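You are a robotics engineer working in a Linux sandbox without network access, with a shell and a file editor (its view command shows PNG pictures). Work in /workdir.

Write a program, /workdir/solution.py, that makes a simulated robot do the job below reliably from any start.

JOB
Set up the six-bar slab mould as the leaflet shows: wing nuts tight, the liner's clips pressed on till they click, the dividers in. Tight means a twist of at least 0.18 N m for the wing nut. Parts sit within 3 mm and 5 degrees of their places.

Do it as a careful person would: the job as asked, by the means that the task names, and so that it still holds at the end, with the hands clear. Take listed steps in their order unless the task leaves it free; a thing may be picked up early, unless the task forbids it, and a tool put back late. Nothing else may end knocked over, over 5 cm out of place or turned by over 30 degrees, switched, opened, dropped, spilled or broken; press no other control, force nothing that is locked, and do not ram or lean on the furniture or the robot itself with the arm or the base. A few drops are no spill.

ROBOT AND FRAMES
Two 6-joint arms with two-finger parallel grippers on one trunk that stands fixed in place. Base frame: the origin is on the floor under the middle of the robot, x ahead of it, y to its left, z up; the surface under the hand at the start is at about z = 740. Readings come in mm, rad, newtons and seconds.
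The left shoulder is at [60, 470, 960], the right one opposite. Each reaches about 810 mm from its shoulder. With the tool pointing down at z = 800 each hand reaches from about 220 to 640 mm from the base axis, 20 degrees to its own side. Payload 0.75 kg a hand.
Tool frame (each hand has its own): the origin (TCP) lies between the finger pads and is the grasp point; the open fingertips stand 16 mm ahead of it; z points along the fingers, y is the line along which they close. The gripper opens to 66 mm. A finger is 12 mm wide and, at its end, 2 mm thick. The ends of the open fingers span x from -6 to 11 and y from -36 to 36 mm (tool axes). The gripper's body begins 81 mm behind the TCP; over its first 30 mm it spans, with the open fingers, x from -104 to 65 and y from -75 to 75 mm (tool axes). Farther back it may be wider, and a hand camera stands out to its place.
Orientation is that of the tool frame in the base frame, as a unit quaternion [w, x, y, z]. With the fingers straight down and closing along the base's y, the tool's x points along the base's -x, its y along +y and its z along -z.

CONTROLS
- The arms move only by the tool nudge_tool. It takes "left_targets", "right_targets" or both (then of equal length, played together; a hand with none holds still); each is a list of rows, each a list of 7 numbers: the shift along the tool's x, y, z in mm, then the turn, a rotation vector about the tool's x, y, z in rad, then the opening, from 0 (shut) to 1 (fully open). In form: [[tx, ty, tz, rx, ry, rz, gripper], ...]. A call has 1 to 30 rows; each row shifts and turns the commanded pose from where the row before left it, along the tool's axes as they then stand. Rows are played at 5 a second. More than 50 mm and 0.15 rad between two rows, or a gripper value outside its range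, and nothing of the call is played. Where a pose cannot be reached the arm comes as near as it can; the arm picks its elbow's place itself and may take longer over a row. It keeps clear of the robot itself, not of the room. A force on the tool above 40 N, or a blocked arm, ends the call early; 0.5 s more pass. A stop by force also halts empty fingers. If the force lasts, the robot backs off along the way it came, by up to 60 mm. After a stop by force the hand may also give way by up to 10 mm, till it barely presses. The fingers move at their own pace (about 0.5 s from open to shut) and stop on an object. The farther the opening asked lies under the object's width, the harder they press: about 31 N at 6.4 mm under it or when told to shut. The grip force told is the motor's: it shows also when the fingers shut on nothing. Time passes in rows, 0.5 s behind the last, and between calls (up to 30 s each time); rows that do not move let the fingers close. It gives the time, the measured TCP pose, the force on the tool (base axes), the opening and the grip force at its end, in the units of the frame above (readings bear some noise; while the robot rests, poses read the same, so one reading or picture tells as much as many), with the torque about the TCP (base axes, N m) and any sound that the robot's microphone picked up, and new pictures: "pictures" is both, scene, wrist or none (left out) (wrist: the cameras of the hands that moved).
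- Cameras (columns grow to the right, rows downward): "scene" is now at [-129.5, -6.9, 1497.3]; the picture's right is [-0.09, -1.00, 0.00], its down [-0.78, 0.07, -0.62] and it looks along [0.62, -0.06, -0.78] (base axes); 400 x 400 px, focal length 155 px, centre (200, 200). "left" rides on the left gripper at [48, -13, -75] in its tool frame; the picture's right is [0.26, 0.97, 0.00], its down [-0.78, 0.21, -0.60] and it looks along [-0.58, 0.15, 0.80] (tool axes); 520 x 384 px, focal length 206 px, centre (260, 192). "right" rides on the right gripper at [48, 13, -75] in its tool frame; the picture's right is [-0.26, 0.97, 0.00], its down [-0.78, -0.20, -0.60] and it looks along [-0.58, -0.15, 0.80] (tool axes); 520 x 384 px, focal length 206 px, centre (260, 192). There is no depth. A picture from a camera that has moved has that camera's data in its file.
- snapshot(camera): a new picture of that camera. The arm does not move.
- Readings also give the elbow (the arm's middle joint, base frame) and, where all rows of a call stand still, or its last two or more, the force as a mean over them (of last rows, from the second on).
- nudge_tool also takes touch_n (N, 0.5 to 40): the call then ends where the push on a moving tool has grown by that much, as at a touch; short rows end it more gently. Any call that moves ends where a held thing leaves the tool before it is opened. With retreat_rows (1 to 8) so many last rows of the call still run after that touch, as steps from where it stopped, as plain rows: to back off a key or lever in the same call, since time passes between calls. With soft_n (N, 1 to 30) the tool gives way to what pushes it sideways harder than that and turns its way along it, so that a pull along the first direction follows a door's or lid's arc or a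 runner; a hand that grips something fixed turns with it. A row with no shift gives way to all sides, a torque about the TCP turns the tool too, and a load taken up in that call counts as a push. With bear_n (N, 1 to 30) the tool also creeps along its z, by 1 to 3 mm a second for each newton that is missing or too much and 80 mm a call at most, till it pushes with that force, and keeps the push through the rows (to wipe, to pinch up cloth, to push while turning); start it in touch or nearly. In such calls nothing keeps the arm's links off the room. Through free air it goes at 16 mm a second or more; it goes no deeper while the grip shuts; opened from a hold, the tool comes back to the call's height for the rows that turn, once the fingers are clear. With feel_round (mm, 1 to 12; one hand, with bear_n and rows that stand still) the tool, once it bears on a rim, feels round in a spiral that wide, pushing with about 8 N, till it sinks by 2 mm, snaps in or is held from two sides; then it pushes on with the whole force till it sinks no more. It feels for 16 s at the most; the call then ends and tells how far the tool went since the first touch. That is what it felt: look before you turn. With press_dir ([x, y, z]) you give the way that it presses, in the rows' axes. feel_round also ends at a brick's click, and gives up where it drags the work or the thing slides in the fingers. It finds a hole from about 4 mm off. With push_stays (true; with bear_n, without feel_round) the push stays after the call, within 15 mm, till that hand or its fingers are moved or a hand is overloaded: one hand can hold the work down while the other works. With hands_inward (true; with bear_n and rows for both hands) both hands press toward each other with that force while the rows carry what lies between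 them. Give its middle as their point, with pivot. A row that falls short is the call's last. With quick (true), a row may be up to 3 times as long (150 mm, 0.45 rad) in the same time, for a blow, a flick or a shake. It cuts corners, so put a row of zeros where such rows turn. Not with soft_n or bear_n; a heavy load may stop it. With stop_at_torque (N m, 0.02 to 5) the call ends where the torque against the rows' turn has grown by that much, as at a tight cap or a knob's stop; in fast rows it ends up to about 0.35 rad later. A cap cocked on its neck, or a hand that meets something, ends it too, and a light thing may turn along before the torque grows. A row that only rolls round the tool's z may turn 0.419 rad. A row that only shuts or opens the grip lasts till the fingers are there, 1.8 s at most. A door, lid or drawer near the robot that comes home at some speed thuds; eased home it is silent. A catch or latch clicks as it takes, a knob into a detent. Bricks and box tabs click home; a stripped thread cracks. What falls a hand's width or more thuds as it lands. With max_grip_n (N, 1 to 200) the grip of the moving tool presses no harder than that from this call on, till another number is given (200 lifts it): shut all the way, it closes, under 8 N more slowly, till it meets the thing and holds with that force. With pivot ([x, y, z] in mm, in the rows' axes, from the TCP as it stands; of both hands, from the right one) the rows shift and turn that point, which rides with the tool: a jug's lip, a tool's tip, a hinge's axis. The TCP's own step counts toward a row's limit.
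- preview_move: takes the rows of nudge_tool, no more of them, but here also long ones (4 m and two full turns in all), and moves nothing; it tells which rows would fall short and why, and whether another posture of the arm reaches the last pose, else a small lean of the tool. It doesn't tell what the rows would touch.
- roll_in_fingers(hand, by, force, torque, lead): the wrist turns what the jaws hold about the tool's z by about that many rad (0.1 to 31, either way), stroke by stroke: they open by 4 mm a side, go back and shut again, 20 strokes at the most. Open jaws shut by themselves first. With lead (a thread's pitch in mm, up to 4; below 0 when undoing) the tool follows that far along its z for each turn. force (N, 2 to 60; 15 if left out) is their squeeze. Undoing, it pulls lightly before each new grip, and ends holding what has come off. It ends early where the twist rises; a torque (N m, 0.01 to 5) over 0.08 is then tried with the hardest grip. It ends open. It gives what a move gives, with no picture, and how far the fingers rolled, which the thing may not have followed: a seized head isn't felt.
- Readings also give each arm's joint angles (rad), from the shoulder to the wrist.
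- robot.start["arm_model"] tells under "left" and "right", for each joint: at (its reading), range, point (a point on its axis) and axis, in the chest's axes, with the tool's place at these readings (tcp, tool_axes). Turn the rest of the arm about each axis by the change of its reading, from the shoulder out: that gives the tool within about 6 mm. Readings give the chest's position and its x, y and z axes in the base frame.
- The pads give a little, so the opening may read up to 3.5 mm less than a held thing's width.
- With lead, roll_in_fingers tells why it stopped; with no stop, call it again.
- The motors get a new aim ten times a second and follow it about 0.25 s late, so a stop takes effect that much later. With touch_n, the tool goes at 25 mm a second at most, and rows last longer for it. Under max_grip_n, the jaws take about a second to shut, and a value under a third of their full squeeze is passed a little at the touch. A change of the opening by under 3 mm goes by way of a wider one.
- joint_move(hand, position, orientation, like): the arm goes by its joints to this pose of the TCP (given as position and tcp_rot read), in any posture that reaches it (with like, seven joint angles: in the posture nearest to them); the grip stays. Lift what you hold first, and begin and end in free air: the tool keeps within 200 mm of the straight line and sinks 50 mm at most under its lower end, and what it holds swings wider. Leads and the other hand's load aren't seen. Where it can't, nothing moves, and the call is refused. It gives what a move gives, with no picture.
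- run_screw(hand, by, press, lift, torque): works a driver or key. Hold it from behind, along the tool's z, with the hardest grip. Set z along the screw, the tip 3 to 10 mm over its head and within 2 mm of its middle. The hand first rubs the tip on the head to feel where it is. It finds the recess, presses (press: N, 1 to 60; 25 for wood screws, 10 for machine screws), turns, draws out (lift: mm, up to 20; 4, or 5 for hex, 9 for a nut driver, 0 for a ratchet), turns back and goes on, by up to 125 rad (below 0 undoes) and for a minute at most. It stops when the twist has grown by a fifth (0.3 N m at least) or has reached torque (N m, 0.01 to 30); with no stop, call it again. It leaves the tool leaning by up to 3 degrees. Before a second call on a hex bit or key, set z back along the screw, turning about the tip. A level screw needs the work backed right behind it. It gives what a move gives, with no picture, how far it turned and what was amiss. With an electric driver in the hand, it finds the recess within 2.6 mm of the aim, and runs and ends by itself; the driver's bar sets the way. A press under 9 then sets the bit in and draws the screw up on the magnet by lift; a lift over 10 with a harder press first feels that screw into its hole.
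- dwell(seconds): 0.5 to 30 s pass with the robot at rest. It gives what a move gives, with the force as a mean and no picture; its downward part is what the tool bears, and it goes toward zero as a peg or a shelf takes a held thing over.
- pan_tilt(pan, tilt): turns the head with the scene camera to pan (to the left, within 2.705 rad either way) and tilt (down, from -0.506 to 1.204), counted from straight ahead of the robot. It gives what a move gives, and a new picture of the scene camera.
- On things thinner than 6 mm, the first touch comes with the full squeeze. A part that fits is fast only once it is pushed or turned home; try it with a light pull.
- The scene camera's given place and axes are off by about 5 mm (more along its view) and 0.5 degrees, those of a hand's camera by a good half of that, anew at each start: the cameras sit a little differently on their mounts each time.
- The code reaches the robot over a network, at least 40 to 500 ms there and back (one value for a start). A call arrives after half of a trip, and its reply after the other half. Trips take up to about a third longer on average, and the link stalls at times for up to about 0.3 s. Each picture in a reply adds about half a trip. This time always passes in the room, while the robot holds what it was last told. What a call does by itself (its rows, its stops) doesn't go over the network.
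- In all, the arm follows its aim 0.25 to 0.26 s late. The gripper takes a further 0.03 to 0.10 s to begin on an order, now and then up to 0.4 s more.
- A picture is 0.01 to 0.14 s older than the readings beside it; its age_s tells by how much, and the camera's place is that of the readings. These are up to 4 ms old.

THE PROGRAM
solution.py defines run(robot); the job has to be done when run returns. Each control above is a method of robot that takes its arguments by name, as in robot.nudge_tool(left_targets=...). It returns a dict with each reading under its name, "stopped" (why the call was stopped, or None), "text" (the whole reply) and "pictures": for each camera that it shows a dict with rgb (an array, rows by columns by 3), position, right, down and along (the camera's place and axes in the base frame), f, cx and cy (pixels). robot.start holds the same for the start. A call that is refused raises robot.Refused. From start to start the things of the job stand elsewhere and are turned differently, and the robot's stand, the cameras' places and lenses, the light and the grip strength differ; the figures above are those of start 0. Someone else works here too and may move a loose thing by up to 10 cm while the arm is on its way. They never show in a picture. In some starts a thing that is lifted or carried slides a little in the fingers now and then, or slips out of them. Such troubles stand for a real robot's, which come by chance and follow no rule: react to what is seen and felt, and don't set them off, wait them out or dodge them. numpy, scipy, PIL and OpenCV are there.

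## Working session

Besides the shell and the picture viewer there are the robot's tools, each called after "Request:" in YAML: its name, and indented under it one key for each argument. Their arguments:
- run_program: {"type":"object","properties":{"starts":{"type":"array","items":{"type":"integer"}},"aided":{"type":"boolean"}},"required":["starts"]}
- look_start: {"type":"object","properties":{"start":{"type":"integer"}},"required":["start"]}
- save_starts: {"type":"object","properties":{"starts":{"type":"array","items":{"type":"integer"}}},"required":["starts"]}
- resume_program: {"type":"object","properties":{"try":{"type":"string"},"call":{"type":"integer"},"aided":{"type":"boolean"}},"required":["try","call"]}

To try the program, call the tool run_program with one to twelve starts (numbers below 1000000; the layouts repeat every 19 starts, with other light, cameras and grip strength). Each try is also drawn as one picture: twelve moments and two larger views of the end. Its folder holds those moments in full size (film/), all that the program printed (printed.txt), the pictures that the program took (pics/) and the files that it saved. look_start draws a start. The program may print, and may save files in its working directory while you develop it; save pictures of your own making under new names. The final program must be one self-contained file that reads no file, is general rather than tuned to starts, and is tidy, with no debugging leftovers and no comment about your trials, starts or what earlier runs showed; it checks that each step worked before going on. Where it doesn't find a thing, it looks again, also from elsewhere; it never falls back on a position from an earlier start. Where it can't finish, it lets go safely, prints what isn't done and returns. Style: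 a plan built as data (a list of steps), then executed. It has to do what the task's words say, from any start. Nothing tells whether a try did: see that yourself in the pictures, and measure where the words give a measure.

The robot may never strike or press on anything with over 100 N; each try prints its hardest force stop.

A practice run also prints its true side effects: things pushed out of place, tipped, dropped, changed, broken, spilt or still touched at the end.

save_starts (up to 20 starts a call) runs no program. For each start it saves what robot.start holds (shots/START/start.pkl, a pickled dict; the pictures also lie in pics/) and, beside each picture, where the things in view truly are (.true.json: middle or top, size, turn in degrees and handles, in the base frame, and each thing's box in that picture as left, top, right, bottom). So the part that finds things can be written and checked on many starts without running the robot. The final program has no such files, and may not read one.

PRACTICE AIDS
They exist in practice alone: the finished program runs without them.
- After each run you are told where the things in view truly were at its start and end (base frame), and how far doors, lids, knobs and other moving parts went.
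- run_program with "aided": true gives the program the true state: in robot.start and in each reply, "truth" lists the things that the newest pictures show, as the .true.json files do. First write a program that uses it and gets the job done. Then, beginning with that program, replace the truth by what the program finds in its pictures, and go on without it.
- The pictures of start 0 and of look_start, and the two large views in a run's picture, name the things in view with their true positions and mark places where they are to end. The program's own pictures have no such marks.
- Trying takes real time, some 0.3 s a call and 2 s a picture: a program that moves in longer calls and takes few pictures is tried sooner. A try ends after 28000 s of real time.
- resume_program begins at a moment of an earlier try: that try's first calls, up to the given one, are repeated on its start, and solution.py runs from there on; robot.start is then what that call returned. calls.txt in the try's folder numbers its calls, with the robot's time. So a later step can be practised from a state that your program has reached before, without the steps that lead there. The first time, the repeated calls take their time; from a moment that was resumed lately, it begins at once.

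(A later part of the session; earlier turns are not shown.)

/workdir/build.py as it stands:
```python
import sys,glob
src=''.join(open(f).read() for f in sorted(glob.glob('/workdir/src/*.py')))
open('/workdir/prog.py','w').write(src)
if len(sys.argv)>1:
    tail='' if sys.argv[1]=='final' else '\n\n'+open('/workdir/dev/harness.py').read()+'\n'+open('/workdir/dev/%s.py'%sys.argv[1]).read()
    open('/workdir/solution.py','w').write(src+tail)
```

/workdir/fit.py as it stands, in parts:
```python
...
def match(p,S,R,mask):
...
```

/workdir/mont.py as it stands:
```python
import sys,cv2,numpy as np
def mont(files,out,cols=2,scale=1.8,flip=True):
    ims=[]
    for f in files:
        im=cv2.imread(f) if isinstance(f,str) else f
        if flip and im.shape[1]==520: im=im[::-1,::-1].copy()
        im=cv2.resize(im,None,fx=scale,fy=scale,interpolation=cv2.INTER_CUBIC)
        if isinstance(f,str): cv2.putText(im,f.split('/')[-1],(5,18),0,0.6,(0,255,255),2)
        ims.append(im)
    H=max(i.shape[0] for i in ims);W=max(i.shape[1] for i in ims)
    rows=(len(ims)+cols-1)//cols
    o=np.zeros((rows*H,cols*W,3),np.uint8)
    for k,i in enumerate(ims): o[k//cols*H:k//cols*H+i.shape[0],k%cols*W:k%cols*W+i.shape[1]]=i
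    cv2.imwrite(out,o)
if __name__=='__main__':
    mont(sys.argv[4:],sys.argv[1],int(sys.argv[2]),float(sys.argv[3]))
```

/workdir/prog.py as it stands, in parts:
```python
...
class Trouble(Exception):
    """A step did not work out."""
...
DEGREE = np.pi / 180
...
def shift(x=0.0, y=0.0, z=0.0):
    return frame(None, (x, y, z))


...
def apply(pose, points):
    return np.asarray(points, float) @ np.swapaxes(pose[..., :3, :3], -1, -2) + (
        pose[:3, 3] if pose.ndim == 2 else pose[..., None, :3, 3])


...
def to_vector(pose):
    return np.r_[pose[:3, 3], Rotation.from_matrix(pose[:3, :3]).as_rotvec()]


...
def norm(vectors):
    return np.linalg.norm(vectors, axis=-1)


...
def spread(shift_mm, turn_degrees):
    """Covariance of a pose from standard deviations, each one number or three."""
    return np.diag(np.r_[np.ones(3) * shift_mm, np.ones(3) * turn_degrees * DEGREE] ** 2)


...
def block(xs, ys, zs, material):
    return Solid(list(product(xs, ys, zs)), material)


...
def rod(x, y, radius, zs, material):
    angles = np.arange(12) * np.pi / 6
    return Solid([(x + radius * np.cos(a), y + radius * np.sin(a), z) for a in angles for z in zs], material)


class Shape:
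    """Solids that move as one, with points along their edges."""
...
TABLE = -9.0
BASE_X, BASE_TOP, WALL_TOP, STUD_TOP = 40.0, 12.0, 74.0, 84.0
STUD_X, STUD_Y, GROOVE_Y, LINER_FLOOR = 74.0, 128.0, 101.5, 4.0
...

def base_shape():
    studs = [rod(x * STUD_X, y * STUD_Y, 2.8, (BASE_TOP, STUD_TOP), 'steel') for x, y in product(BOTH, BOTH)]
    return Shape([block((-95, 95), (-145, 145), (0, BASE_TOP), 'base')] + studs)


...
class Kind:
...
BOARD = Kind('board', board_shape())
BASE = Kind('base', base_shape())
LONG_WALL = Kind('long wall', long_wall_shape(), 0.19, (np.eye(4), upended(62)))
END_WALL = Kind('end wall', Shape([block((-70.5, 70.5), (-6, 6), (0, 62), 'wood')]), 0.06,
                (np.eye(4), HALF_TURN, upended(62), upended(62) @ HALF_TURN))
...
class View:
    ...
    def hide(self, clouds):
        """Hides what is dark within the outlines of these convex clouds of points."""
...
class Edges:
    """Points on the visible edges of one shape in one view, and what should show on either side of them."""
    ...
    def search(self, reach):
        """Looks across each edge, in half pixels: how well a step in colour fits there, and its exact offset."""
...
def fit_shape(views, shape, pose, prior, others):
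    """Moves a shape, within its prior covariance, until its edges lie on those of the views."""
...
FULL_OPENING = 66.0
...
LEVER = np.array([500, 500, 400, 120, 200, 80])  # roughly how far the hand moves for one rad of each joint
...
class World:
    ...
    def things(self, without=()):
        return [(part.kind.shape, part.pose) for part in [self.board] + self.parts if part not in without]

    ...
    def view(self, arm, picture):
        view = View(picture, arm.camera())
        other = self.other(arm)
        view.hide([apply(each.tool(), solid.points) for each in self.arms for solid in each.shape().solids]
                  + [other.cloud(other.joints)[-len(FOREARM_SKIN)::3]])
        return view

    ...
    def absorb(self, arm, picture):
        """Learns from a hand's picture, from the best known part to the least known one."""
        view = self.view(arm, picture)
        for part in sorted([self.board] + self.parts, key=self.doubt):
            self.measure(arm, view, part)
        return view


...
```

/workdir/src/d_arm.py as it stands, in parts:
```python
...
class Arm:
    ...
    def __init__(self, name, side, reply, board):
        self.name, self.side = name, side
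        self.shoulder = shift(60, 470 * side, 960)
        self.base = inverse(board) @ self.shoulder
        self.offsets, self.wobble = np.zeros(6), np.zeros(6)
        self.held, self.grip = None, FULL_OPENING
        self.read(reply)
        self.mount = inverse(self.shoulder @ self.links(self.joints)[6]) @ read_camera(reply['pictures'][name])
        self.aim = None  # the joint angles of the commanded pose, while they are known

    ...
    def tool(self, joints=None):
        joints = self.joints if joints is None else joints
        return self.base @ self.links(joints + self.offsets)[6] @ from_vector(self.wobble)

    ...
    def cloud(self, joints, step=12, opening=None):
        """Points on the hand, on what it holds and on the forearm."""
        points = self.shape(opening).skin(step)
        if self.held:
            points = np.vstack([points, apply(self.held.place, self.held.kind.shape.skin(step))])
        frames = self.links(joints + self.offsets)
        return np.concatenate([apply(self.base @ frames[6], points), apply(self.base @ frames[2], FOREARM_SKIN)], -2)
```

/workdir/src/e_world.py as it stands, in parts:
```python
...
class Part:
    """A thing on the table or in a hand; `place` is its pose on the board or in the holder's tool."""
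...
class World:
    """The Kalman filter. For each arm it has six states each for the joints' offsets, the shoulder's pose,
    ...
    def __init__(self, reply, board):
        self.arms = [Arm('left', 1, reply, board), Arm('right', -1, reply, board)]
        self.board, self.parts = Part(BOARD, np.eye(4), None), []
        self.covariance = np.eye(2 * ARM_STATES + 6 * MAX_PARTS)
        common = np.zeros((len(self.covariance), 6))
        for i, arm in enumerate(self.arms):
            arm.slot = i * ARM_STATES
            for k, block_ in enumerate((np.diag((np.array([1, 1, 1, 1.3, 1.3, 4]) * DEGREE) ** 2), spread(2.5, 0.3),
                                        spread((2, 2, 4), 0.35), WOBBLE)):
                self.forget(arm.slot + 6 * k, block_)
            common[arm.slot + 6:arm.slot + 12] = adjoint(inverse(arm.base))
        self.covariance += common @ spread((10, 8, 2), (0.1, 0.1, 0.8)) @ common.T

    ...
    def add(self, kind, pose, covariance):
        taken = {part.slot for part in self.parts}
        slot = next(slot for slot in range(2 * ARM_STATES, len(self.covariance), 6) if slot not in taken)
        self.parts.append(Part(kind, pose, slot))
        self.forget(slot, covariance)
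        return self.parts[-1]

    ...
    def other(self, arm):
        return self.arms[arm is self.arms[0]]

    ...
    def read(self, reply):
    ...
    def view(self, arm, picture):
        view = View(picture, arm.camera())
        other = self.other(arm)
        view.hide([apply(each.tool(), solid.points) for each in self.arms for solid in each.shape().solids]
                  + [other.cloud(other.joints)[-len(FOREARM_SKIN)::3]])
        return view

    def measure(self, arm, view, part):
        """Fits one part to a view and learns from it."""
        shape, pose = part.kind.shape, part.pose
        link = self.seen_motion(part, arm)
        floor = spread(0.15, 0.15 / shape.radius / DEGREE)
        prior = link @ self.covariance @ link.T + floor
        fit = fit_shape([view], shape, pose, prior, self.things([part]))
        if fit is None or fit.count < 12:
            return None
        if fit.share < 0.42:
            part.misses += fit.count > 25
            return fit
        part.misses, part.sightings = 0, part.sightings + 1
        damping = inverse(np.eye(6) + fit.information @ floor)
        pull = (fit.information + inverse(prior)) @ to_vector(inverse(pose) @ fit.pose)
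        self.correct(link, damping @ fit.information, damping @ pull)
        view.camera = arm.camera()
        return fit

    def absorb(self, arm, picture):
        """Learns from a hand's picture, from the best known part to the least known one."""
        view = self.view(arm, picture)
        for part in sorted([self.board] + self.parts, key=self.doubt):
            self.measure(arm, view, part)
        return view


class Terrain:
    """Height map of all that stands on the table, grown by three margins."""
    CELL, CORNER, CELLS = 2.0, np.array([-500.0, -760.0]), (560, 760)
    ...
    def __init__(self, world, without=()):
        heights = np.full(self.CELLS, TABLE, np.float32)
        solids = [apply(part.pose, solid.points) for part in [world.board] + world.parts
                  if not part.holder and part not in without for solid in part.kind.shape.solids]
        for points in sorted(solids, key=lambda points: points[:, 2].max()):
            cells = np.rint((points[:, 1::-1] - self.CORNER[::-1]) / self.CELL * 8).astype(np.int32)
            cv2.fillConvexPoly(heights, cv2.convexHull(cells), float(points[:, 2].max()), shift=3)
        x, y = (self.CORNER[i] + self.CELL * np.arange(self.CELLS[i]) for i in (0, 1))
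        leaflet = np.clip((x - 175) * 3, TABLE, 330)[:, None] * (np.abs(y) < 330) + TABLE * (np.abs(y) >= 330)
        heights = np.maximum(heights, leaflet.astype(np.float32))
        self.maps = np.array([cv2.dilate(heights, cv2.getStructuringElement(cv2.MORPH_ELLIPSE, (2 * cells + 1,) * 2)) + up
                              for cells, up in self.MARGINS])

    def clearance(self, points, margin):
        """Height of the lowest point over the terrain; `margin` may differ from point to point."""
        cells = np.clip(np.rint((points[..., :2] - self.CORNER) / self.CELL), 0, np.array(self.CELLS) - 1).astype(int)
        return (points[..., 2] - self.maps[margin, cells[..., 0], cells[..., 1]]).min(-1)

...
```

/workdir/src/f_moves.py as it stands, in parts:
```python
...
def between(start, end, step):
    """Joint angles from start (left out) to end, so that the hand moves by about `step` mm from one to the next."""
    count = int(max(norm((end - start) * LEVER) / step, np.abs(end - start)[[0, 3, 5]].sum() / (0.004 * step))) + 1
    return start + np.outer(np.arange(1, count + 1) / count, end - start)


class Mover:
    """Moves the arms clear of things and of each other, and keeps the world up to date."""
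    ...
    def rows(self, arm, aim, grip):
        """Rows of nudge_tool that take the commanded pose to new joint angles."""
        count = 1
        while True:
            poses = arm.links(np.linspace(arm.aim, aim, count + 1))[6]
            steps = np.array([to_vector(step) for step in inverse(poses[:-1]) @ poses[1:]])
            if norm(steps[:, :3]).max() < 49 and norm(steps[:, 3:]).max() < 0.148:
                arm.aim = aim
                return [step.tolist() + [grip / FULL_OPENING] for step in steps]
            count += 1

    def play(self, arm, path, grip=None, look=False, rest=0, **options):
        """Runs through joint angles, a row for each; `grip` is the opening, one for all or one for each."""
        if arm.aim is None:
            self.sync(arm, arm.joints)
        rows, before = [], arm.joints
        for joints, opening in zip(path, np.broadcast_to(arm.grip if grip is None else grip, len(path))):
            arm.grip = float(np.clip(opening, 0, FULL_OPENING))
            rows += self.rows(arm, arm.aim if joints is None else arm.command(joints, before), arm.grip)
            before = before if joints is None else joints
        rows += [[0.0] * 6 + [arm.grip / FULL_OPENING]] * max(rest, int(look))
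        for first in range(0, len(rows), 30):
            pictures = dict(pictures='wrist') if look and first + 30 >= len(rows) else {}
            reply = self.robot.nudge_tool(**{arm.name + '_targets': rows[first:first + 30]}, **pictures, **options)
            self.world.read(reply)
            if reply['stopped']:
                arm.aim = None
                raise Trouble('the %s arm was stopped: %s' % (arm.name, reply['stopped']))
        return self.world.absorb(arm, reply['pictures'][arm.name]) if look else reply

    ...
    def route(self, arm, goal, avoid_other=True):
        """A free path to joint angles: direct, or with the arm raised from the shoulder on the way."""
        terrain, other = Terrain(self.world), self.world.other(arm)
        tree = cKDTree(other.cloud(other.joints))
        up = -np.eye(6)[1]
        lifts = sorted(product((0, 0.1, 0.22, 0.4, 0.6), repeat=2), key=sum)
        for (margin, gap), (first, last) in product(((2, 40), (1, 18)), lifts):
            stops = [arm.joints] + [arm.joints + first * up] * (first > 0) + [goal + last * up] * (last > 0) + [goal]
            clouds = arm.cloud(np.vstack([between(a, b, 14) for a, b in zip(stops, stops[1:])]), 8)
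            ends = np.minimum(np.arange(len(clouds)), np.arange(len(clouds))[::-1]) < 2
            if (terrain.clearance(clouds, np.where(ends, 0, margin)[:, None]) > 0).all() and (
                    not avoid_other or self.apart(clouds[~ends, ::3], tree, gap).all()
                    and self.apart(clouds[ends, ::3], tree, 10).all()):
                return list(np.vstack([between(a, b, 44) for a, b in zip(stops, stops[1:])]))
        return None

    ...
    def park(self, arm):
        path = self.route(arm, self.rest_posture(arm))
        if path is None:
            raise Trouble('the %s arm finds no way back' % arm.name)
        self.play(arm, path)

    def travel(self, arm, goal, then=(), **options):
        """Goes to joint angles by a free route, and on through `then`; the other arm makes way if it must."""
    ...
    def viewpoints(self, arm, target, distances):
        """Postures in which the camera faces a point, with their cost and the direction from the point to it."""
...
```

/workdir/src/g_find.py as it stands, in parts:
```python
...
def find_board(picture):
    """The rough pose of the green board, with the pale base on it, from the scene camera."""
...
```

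```bash
cd /workdir; sed -i 's/spread((10, 8, 2), (0.1, 0.1, 0.8))/spread((14, 10, 2), (0.1, 0.1, 0.9))/' src/e_world.py
python3 - <<'EOF'
import re
p='/workdir/src/e_world.py'; s=open(p).read()
s=s.replace("""        self.board, self.parts = Part(BOARD, np.eye(4), None), []
""","""        self.board, self.parts = Part(BOARD, np.eye(4), None), []
        self.surveyed = False
""")
s=s.replace("""        heights = np.maximum(heights, leaflet.astype(np.float32))
""","""        heights = np.maximum(heights, np.maximum(leaflet, TABLE if world.surveyed else 100).astype(np.float32))
""")
open(p,'w').write(s)
p='/workdir/src/f_moves.py'; s=open(p).read()
s+='''
    def survey(self, arm, spots, distances=(230, 280)):
        """Pictures of spots on the table from above, each in a new posture of the wrist."""
        views, postures = [], []
        for spot in spots:
            joints, cost, directions = self.viewpoints(arm, (*spot, 0), distances)
            cost += 10 * (1 - directions[:, 2])
            for posture in postures:
                cost += 1.5 * np.exp(-norm(joints[:, 3:] - posture[3:]) ** 2)
            postures.append(self.first_free(arm, joints, cost))
            views.append(self.travel(arm, postures[-1], grip=FULL_OPENING, look=True))
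        return views

    def first_free(self, arm, joints, cost):
        terrain = Terrain(self.world)
        for index in np.argsort(cost)[:300]:
            if terrain.clearance(arm.cloud(joints[index], 8, FULL_OPENING), 2) > 8:
                return joints[index]
        raise Trouble('the %s hand finds no place to look from' % arm.name)
'''
open(p,'w').write(s)
EOF
cat > dev/harness.py <<'EOF'
import pickle, time, os, sys, traceback
np.set_printoptions(precision=2, suppress=True, linewidth=220)
LOG = open('log.txt', 'a', buffering=1)
def say(*a): print(*a, file=LOG)
class Rec:
    """dev wrapper: counts calls, keeps replies"""
    def __init__(s, robot, calls=0, keep=False):
        s._r = robot; s.start = robot.start; s.Refused = robot.Refused; s.calls = calls; s.keep = keep; s.log = []; s.last = robot.start
        s.truth = robot.start.get('truth'); s.pics = 0; s.time = robot.start.get('time', 0)
    def __getattr__(s, name):
        f = getattr(s._r, name)
        def call(**kw):
            r = f(**kw); s.calls += 1; s.time = r.get('time', s.time); s.pics += len(r.get('pictures') or {})
            if 'left_position' in r: s.last = r
            if r.get('truth'): s.truth = r['truth']
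            if s.keep: s.log.append((name, kw, r))
            t = r.get('text', '')
            if r.get('stopped') or r.get('sound') or 'sound' in t.lower() or 'click' in t.lower():
                say('   !!', s.calls, name, r.get('stopped'), {k: v for k, v in r.items() if 'sound' in k or 'heard' in k}, [l for l in t.split('\n') if 'sound' in l.lower() or 'click' in l.lower()])
            return r
        return call
EOF
cat > dev/survey.py <<'EOF'
def run(robot):
    robot = Rec(robot, keep=True)
    world = World(robot.start, find_board(robot.start['pictures']['scene']))
    world.add(BASE, shift(BASE_X), spread((0.7, 0.7, 0.05), (0.02, 0.02, 0.3)))
    m = Mover(robot, world); aims = []
    om = World.measure
    def measure(s, arm, view, part):
        f = om(s, arm, view, part); say('  ', robot.calls, arm.name, part.kind.name, f and (f.count, round(f.share, 2))); return f
    World.measure = measure
    op = Mover.play
    def play(s, arm, path, *a, **k):
        b = path[-2] if len(path) > 1 else arm.joints
        r = op(s, arm, path, *a, **k); aims.append((arm.name, b, path[-1], arm.aim, arm.joints)); say('move', arm.name, len(path), round(robot.time, 1), path[-1], (arm.joints - path[-1]) * 1e3); return r
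    Mover.play = play
    try:
        for arm in world.arms:
            s = arm.side
            m.park(world.other(arm))
            m.survey(arm, [(40, 40 * s), (-20, 60 * s), (40, 120 * s), (-120, 60 * s), (-120, 230 * s), (-110, 400 * s), (-20, 330 * s), (80, 450 * s), (90, 280 * s)])
    except Exception: say(traceback.format_exc()); print('failed')
    pickle.dump((robot.start, robot.log, aims), open('log.pkl', 'wb'))
    for a in world.arms: say(a.name, a.offsets / DEGREE, to_vector(a.base), to_vector(a.mount), np.sqrt(np.diag(world.covariance))[a.slot + 12:a.slot + 18] * [1, 1, 1, 57, 57, 57])
EOF
python3 build.py survey
```

```text
(no output)
```

Request:
run_program:
  starts: [1]

```text
start 1: the program ran to its end; ended at 114 s after 27 calls; force stops 0; side effects: none; picture: runs/014_start1/film.png
truly, at the start (base frame, mm): long wall middle [532.0, 165.0, 780.0], turned 0.0 degrees; end wall middle [602.0, 280.0, 780.0], turned 0.0 degrees; long wall middle [625.0, 209.0, 780.0], turned -2.0 degrees; end wall middle [602.0, 340.0, 780.0], turned 0.0 degrees; small liner middle [671.0, -388.0, 780.0], turned 113.0 degrees; long divider middle [497.0, -330.0, 780.0], turned -90.0 degrees; short divider middle [452.0, -330.0, 780.0], turned -90.0 degrees; short divider middle [407.0, -330.0, 780.0], turned -90.0 degrees; wing nut middle [345.0, 127.0, 749.0], turned 58.0 degrees; wing nut middle [498.0, 433.0, 749.0], turned -60.0 degrees; wing nut middle [345.0, 64.0, 749.0], turned 151.0 degrees; wing nut middle [442.0, 439.0, 749.0], turned 131.0 degrees; liner clip middle [364.0, 302.0, 759.0], turned -127.0 degrees; liner clip middle [387.0, 17.0, 759.0], turned -77.0 degrees; liner clip middle [379.0, -175.0, 759.0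], turned -51.0 degrees; liner clip middle [535.0, -356.0, 763.0], turned -70.0 degrees
truly, at the end (base frame, mm): long wall middle [532.0, 165.0, 780.0], turned 0.0 degrees; end wall middle [602.0, 280.0, 780.0], turned 0.0 degrees; long wall middle [625.0, 209.0, 780.0], turned -2.0 degrees; end wall middle [602.0, 340.0, 780.0], turned 0.0 degrees; small liner middle [671.0, -388.0, 780.0], turned 113.0 degrees; long divider middle [497.0, -330.0, 780.0], turned -90.0 degrees; short divider middle [452.0, -330.0, 780.0], turned -90.0 degrees; short divider middle [407.0, -330.0, 780.0], turned -90.0 degrees; wing nut middle [498.0, 433.0, 749.0], turned -60.0 degrees; liner clip middle [364.0, 302.0, 759.0], turned -127.0 degrees; liner clip middle [387.0, 17.0, 759.0], turned -77.0 degrees; liner clip middle [379.0, -175.0, 759.0], turned -51.0 degrees; liner clip middle [535.0, -356.0, 763.0], turned -70.0 degrees; mould base middle [572.0, -30.0, 791.0], turned -90.0 degrees; slab mould board middle [532.0, -30.0, 755.0], turned -90.0 degrees; leaflet middle [812.0, -41.0, 873.0], turned -88.0 degrees
```

```bash
cd /workdir; cat runs/014_start1/log.txt | paste -sd' ' | sed 's/move/\nmove/g' | tr -s ' '; python3 mont.py v/a.png 5 0.75 $(ls runs/014_start1/pics/*.png | grep -v 000_)
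```

```text
move right 15 4.9 [ 0.1 -0.35 1.75 0. 1.35 0. ] [-4.08 1.99 -5.36 -0.05 5. -2. ] 4 left board (270, 0.47) 4 left base (212, 0.28) 
move left 17 10.4 [0.67 0.86 0.86 0.19 1.03 2.68] [ 1.79 -1.17 0.93 4.42 3.3 -10.17] 5 left board (277, 0.39) 5 left base (204, 0.32) 
move left 8 13.3 [0.6 0.79 0.96 0.34 1.26 1.55] [-1.89 -2.98 6.03 3.95 -4.89 -2.08] 7 left board (244, 0.27) 7 left base (313, 0.28) 
move left 26 25.9 [ 0.67 0.69 0.95 -0.13 1.18 -2.43] [-0.29 1.12 -4.6 -3.27 4.18 5.74] 8 left board (316, 0.5) 8 left base (223, 0.65) 
move left 11 29.4 [ 1.02 0.79 0.91 -0.3 1.45 -1.02] [ 4.13 2.69 -5.44 -4.7 2.08 -1.23] 9 left board (242, 0.66) 9 left base (212, 0.58) 
move left 10 34.6 [ 0.7 0.71 1.08 -0.13 1.68 0.22] [-1.97 2.11 -5.37 -4.21 3.36 -4.66] 10 left board (253, 0.61) 10 left base (265, 0.59) 
move left 7 37.4 [ 0.41 0.54 1.26 -0.24 1.74 -0.62] [-4.79 -2.3 1. -0.03 -2.78 3.56] 11 left board (265, 0.61) 11 left base (300, 0.72) 
move left 13 43.9 [ 0.43 0.39 1.42 -0.13 1.19 -2.68] [ 0.31 -0.7 -0.02 -1.4 -0.17 6.85] 12 left board (327, 0.5) 12 left base (29, 0.3) 
move left 7 46.6 [ 0.3 0.49 1.52 -0.48 0.87 -2.07] [-1.6 -0.47 6.43 -2.75 -2.7 -0.83] 14 left board (307, 0.7) 14 left base (32, 0.32) 
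move left 24 58.3 [0.15 0.43 1.54 0.5 0.96 0.87] [-0.55 -0.89 2.03 0.61 1.56 1.32] 
move left 10 61.3 [ 0.1 -0.35 1.75 0. 1.35 0. ] [-2.32 3.44 -4.7 2.81 -0.49 3. ] 16 right board (225, 0.49) 16 right base (279, 0.58) 
move right 19 66.2 [0.58 0.6 1.15 0.22 1. 2.6 ] [ 0.81 1.62 -2.16 5.74 4.86 -5.56] 17 right board (187, 0.65) 17 right base (204, 0.55) 
move right 9 69.4 [0.52 0.68 1.17 0.41 1.18 1.4 ] [-2.1 4.67 1.45 5. 4.04 2.72] 19 right board (264, 0.44) 19 right base (195, 0.59) 
move right 26 81.6 [ 0.67 0.73 1.06 -0.23 1.11 -1.86] [-0.63 -1.54 1.14 -3.43 -3.92 2.2 ] 20 right board (250, 0.46) 20 right base (202, 0.62) 
move right 12 85.3 [ 0.81 0.81 0.88 -0.02 1.6 -0.26] [ 3.23 1.8 -1.86 -0.24 0.18 -1.61] 21 right board (371, 0.39) 21 right base (186, 0.41) 
move right 6 87.7 [ 0.66 0.63 1.09 -0.2 1.72 -0.95] [-2.27 0.53 -4.52 2. 0.51 4.54] 22 right board (415, 0.47) 22 right base (172, 0.57) 
move right 14 91.8 [ 0.32 -0.04 2.06 -0.2 0.94 -2.74] [-1.66 -0.43 3.65 -2.25 -6.73 2.73] 23 right board (170, 0.47) 23 right base (229, 0.58) 
move right 2 93.5 [ 0.29 0.02 2.03 -0.06 0.65 -2.8 ] [-0.2 4.01 1.31 -3.96 -1.93 2.46] 24 right board (104, 0.5) 24 right base None 
move right 13 97.4 [ 0.32 0.24 1.97 -0.96 0.63 -1.58] [ 1.02 2.71 -0.29 0.82 -0.08 -9.36] 27 right board (110, 0.62) 27 right base (124, 0.77) 
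move right 34 113.5 [0.23 0.45 1.59 0.22 0.67 2.7 ] [ 0.29 -0.56 4.53 -4.05 -5.07 2.6 ] left [-0.7 -0.15 0.22 3.19 -0.75 -1.76] [-473.08 503.18 213.94 -0. 0.01 0. ] [ 47.94 -14.02 -73.8 -0.54 -0.42 1.26] [0.41 0.45 0.95 0.08 0.21 0.28] right [ 0.06 -0.09 -0.01 -1.17 0.66 1.22] [-470.27 -438.71 211.27 -0.01 0. 0. ] [ 51.82 14.87 -77.48 -0.45 -0.58 1.76] [0.43 0.52 1.14 0.08 0.21 0.28]
```

View /workdir/v/a.png

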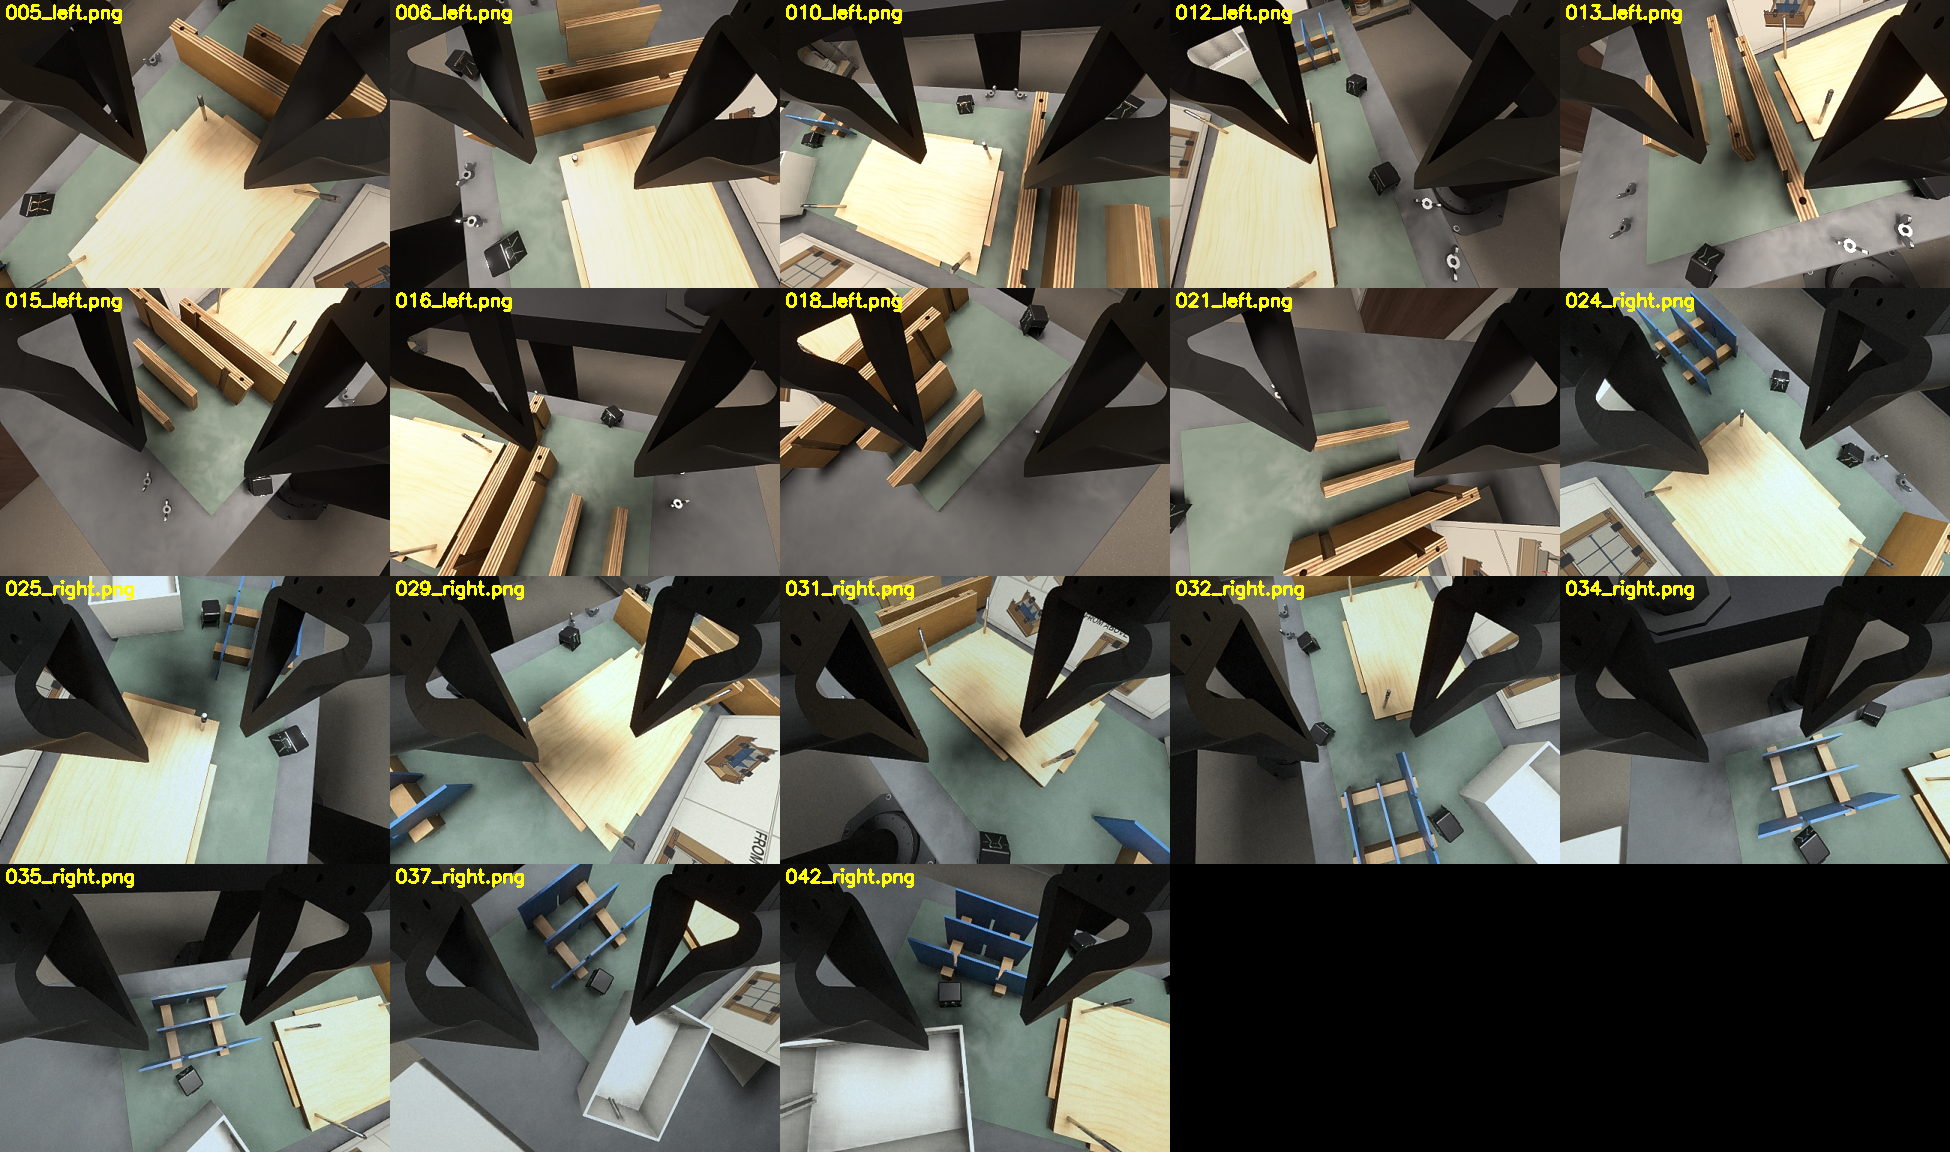

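```bash
cd /workdir; cat > dv.py <<'EOF'
"""dev helpers for offline work"""
from prog import *
import prog, pickle, time, glob, sys
from mont import mont
np.set_printoptions(precision=2, suppress=True, linewidth=220)
BOARDS=[(482,-80),(532,-30),(482,20),(532,-30),(432,-30),(482,20),(482,20),(532,20),(482,20),(482,20),(532,20),(482,20),(432,-30),(482,20),(482,-30),(432,70),(482,-30),(482,-80),(482,20)]
exec(open('/workdir/dev/draw.py').read())
EOF
cat > dev/draw.py <<'EOF'
def draw(view, things, scale=2, crop=None, mask=True):
    im = np.clip(view.rgb, 0, 255).astype(np.uint8)[:, :, ::-1].copy()
    if mask: im[view.hidden > 0] = im[view.hidden > 0] // 2 + np.array([30, 0, 0], np.uint8)
    im = cv2.resize(im, None, fx=scale, fy=scale, interpolation=cv2.INTER_CUBIC)
    for i, (shape, pose) in enumerate(things):
        e = Edges(view, shape, pose, things[:i] + things[i + 1:])
        if not e.count: continue
        sc, off, hid = e.search(3); f = (sc * np.exp(-.5 * (off / .6) ** 2)).sum(1)
        for u, w, h in zip(e.pixels, f, hid[:, 6]):
            if not h: cv2.circle(im, tuple(int(v) for v in ((u + .5) * scale - .5) * 16), 13, (0, 255, 0) if w > .3 else (0, 255, 255) if w > .12 else (255, 0, 255), -1, cv2.LINE_AA, 4)
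    if crop is not None:
        c, r = crop; c = np.clip(np.array(c), r, view.size - r); x0, y0 = ((c - r) * scale).astype(int); im = im[y0:y0 + int(2 * r * scale), x0:x0 + int(2 * r * scale)]
    return im[::-1, ::-1].copy()
EOF
cat > u2.py <<'EOF'
from dv import *
start,log,aims=pickle.load(open(sys.argv[1]+'/log.pkl','rb'))
w=World(start,find_board(start['pictures']['scene'])); w.add(BASE, shift(BASE_X), spread((0.7, 0.7, 0.05), (0.02, 0.02, 0.3)))
ims=[];V=[]
for name,kw,r in log:
    w.read(r)
    for a in w.arms:
        if a.name in (r.get('pictures') or {}):
            t=time.time(); v=w.absorb(a,r['pictures'][a.name]); ims.append(draw(v,w.things(),1.25)); print(round(time.time()-t,2),end=' ')
mont([ims[i] for i in (0,1,3,4,9,11,13,14,17)],'v/a.png',3,1,False)
EOF
python3 u2.py runs/014_start1
```

```text
0.11 0.08 0.08 0.07 0.06 0.06 0.06 0.06 0.04 0.08 0.07 0.07 0.06 0.06 0.05 0.06 0.06 0.06 
```

View /workdir/v/a.png

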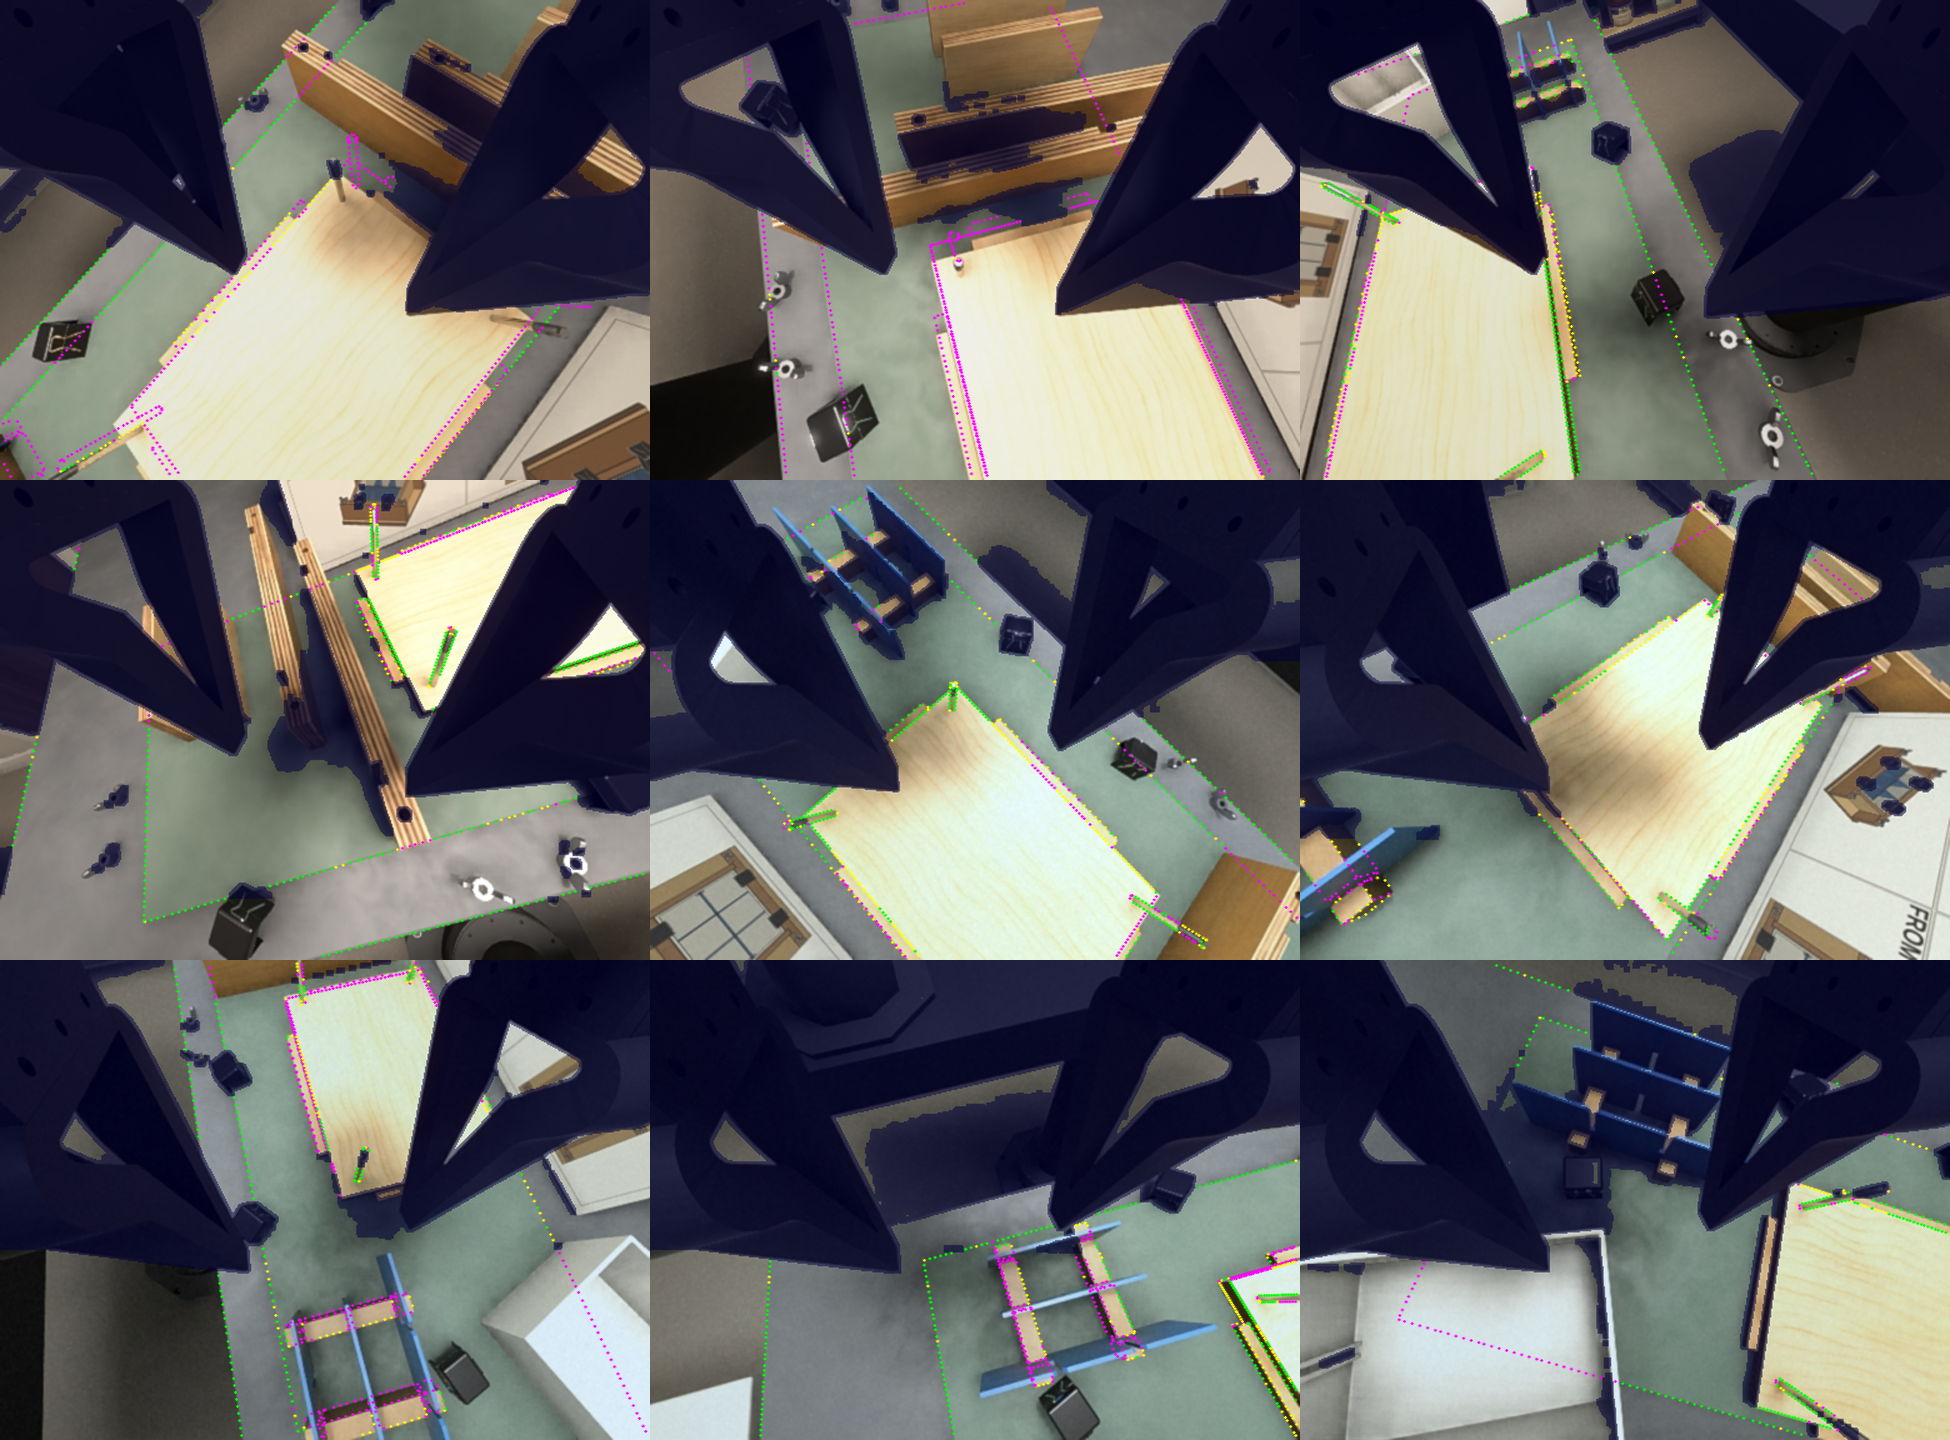

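```bash
cd /workdir; cat > ed.py <<'EOF'
import re
def rep(f,a,b,n=1):
    p='/workdir/'+f if '/' in f else [g for g in __import__('glob').glob('/workdir/src/'+f+'*.py')][0]
    s=open(p).read(); assert s.count(a)>=1,('missing',a[:80]); assert n!=1 or s.count(a)==1,('many',a[:80]); open(p,'w').write(s.replace(a,b))
def redef(f,name,new):
    """replace a def/class (by its indent) with new text"""
    p='/workdir/'+f if '/' in f else [g for g in __import__('glob').glob('/workdir/src/'+f+'*.py')][0]
    L=open(p).read().split('\n'); I=[i for i,l in enumerate(L) if re.match(r'\s*(def|class) '+name+r'\b',l)]; assert len(I)==1,(name,I)
    i=I[0]; ind=len(L[i])-len(L[i].lstrip()); j=i+1
    while j<len(L) and (not L[j].strip() or len(L[j])-len(L[j].lstrip())>ind): j+=1
    while not L[j-1].strip(): j-=1
    if not new.strip():
        while j<len(L) and not L[j].strip(): j+=1
    L[i:j]=new.strip('\n').split('\n') if new.strip() else []; open(p,'w').write('\n'.join(L))
def add(f,new):
    p='/workdir/'+f if '/' in f else [g for g in __import__('glob').glob('/workdir/src/'+f+'*.py')][0]
    open(p,'a').write(new)
EOF
python3 - <<'EOF'
from ed import *
rep('e_',"""        view.hide([apply(each.tool(), solid.points) for each in self.arms for solid in each.shape().solids]
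""","""        view.hide([apply(arm.tool(), solid.points) for solid in arm.shape().solids[:6]]
                  + [apply(other.tool(), solid.points) for solid in other.shape().solids]
""")
redef('f_','between','''
def effort(change):
    """The size of a change of joint angles, as mm of travel."""
    return np.maximum(norm(change * LEVER), 250 * norm(change[..., 3:]))


def along(stops, top_speed, least_speed):
    """Joint angles along a polyline, in steps that grow to top_speed and shrink again toward its end."""
    marks = np.r_[0, np.cumsum(effort(np.diff(stops, axis=0)) + 1e-6)]
    places = [0.0]
    while places[-1] < marks[-1]:
        places.append(places[-1] + np.clip(min(30 + places[-1], 0.55 * (marks[-1] - places[-1])), least_speed, top_speed))
    places = np.array(places[1:]) * marks[-1] / places[-1]
    return np.column_stack([np.interp(places, marks, joint) for joint in np.transpose(stops)])
''')
rep('f_',"clouds = arm.cloud(np.vstack([between(a, b, 14) for a, b in zip(stops, stops[1:])]), 8)","clouds = arm.cloud(along(stops, 14, 14), 8)")
rep('f_',"return list(np.vstack([between(a, b, 44) for a, b in zip(stops, stops[1:])]))","return list(along(stops, 50 if arm.held and arm.held.kind.mass > 0.1 else 80, 18))")
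rep('f_',"if norm(steps[:, :3]).max() < 49 and norm(steps[:, 3:]).max() < 0.148:","if norm(steps[:, :3]).max() < 145 and norm(steps[:, 3:]).max() < 0.44:")
rep('f_',"""        for first in range(0, len(rows), 30):
""","""        if (norm(np.array(rows)[:, :6].reshape(-1, 2, 3)) > (49, 0.148)).any():
            options['quick'] = True
        for first in range(0, len(rows), 30):
""")
redef('e_','absorb','''
    def absorb(self, arm, picture):
        """Learns from a hand's picture, from the best known part to the least known one."""
        view = self.view(arm, picture)
        if not arm.sightings:
            self.measure(arm, view, Part(EMPTY_NEST, np.eye(4), None), [])
        for part in sorted([self.board] + self.parts, key=self.doubt):
            self.measure(arm, view, part, self.things([part]))
        return view
''')
rep('e_',"def measure(self, arm, view, part):","def measure(self, arm, view, part, others):")
rep('e_',"fit = fit_shape([view], shape, pose, prior, self.things([part]))","fit = fit_shape([view], shape, pose, prior, others)")
rep('e_',"part.misses, part.sightings = 0, part.sightings + 1","part.misses, part.sightings, arm.sightings = 0, part.sightings + 1, arm.sightings + 1")
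rep('d_',"self.held, self.grip = None, FULL_OPENING","self.held, self.grip, self.sightings = None, FULL_OPENING, 0")
rep('b_',"def base_shape():","def base_shape(x0=0.0):")
rep('b_',"rod(x * STUD_X, y","rod(x0 + x * STUD_X, y")
rep('b_',"block((-95, 95), (-145, 145)","block((x0 - 95, x0 + 95), (-145, 145)")
rep('b_',"BASE = Kind('base', base_shape())\n","BASE = Kind('base', base_shape())\nEMPTY_NEST = Kind('board with the base', Shape(BOARD.shape.solids + base_shape(BASE_X).solids))\n")
rep('dev/survey.py',"def measure(s, arm, view, part):\n        f = om(s, arm, view, part)","def measure(s, arm, view, part, o):\n        f = om(s, arm, view, part, o)")
rep('dev/survey.py',"[(40, 40 * s), (-20, 60 * s), (40, 120 * s), (-120, 60 * s), (-120, 230 * s), (-110, 400 * s), (-20, 330 * s), (80, 450 * s), (90, 280 * s)]","[(30, 20 * s), (0, 80 * s), (-120, 40 * s), (-120, 200 * s), (-120, 340 * s), (-100, 460 * s), (0, 330 * s), (80, 460 * s), (130, 330 * s), (90, 190 * s)]")
EOF
python3 build.py survey; python3 u2.py runs/014_start1
```

```text
0.1 0.06 0.07 0.06 0.06 0.05 0.05 0.05 0.04 0.1 0.07 0.06 0.05 0.05 0.04 0.04 0.05 0.05 
```

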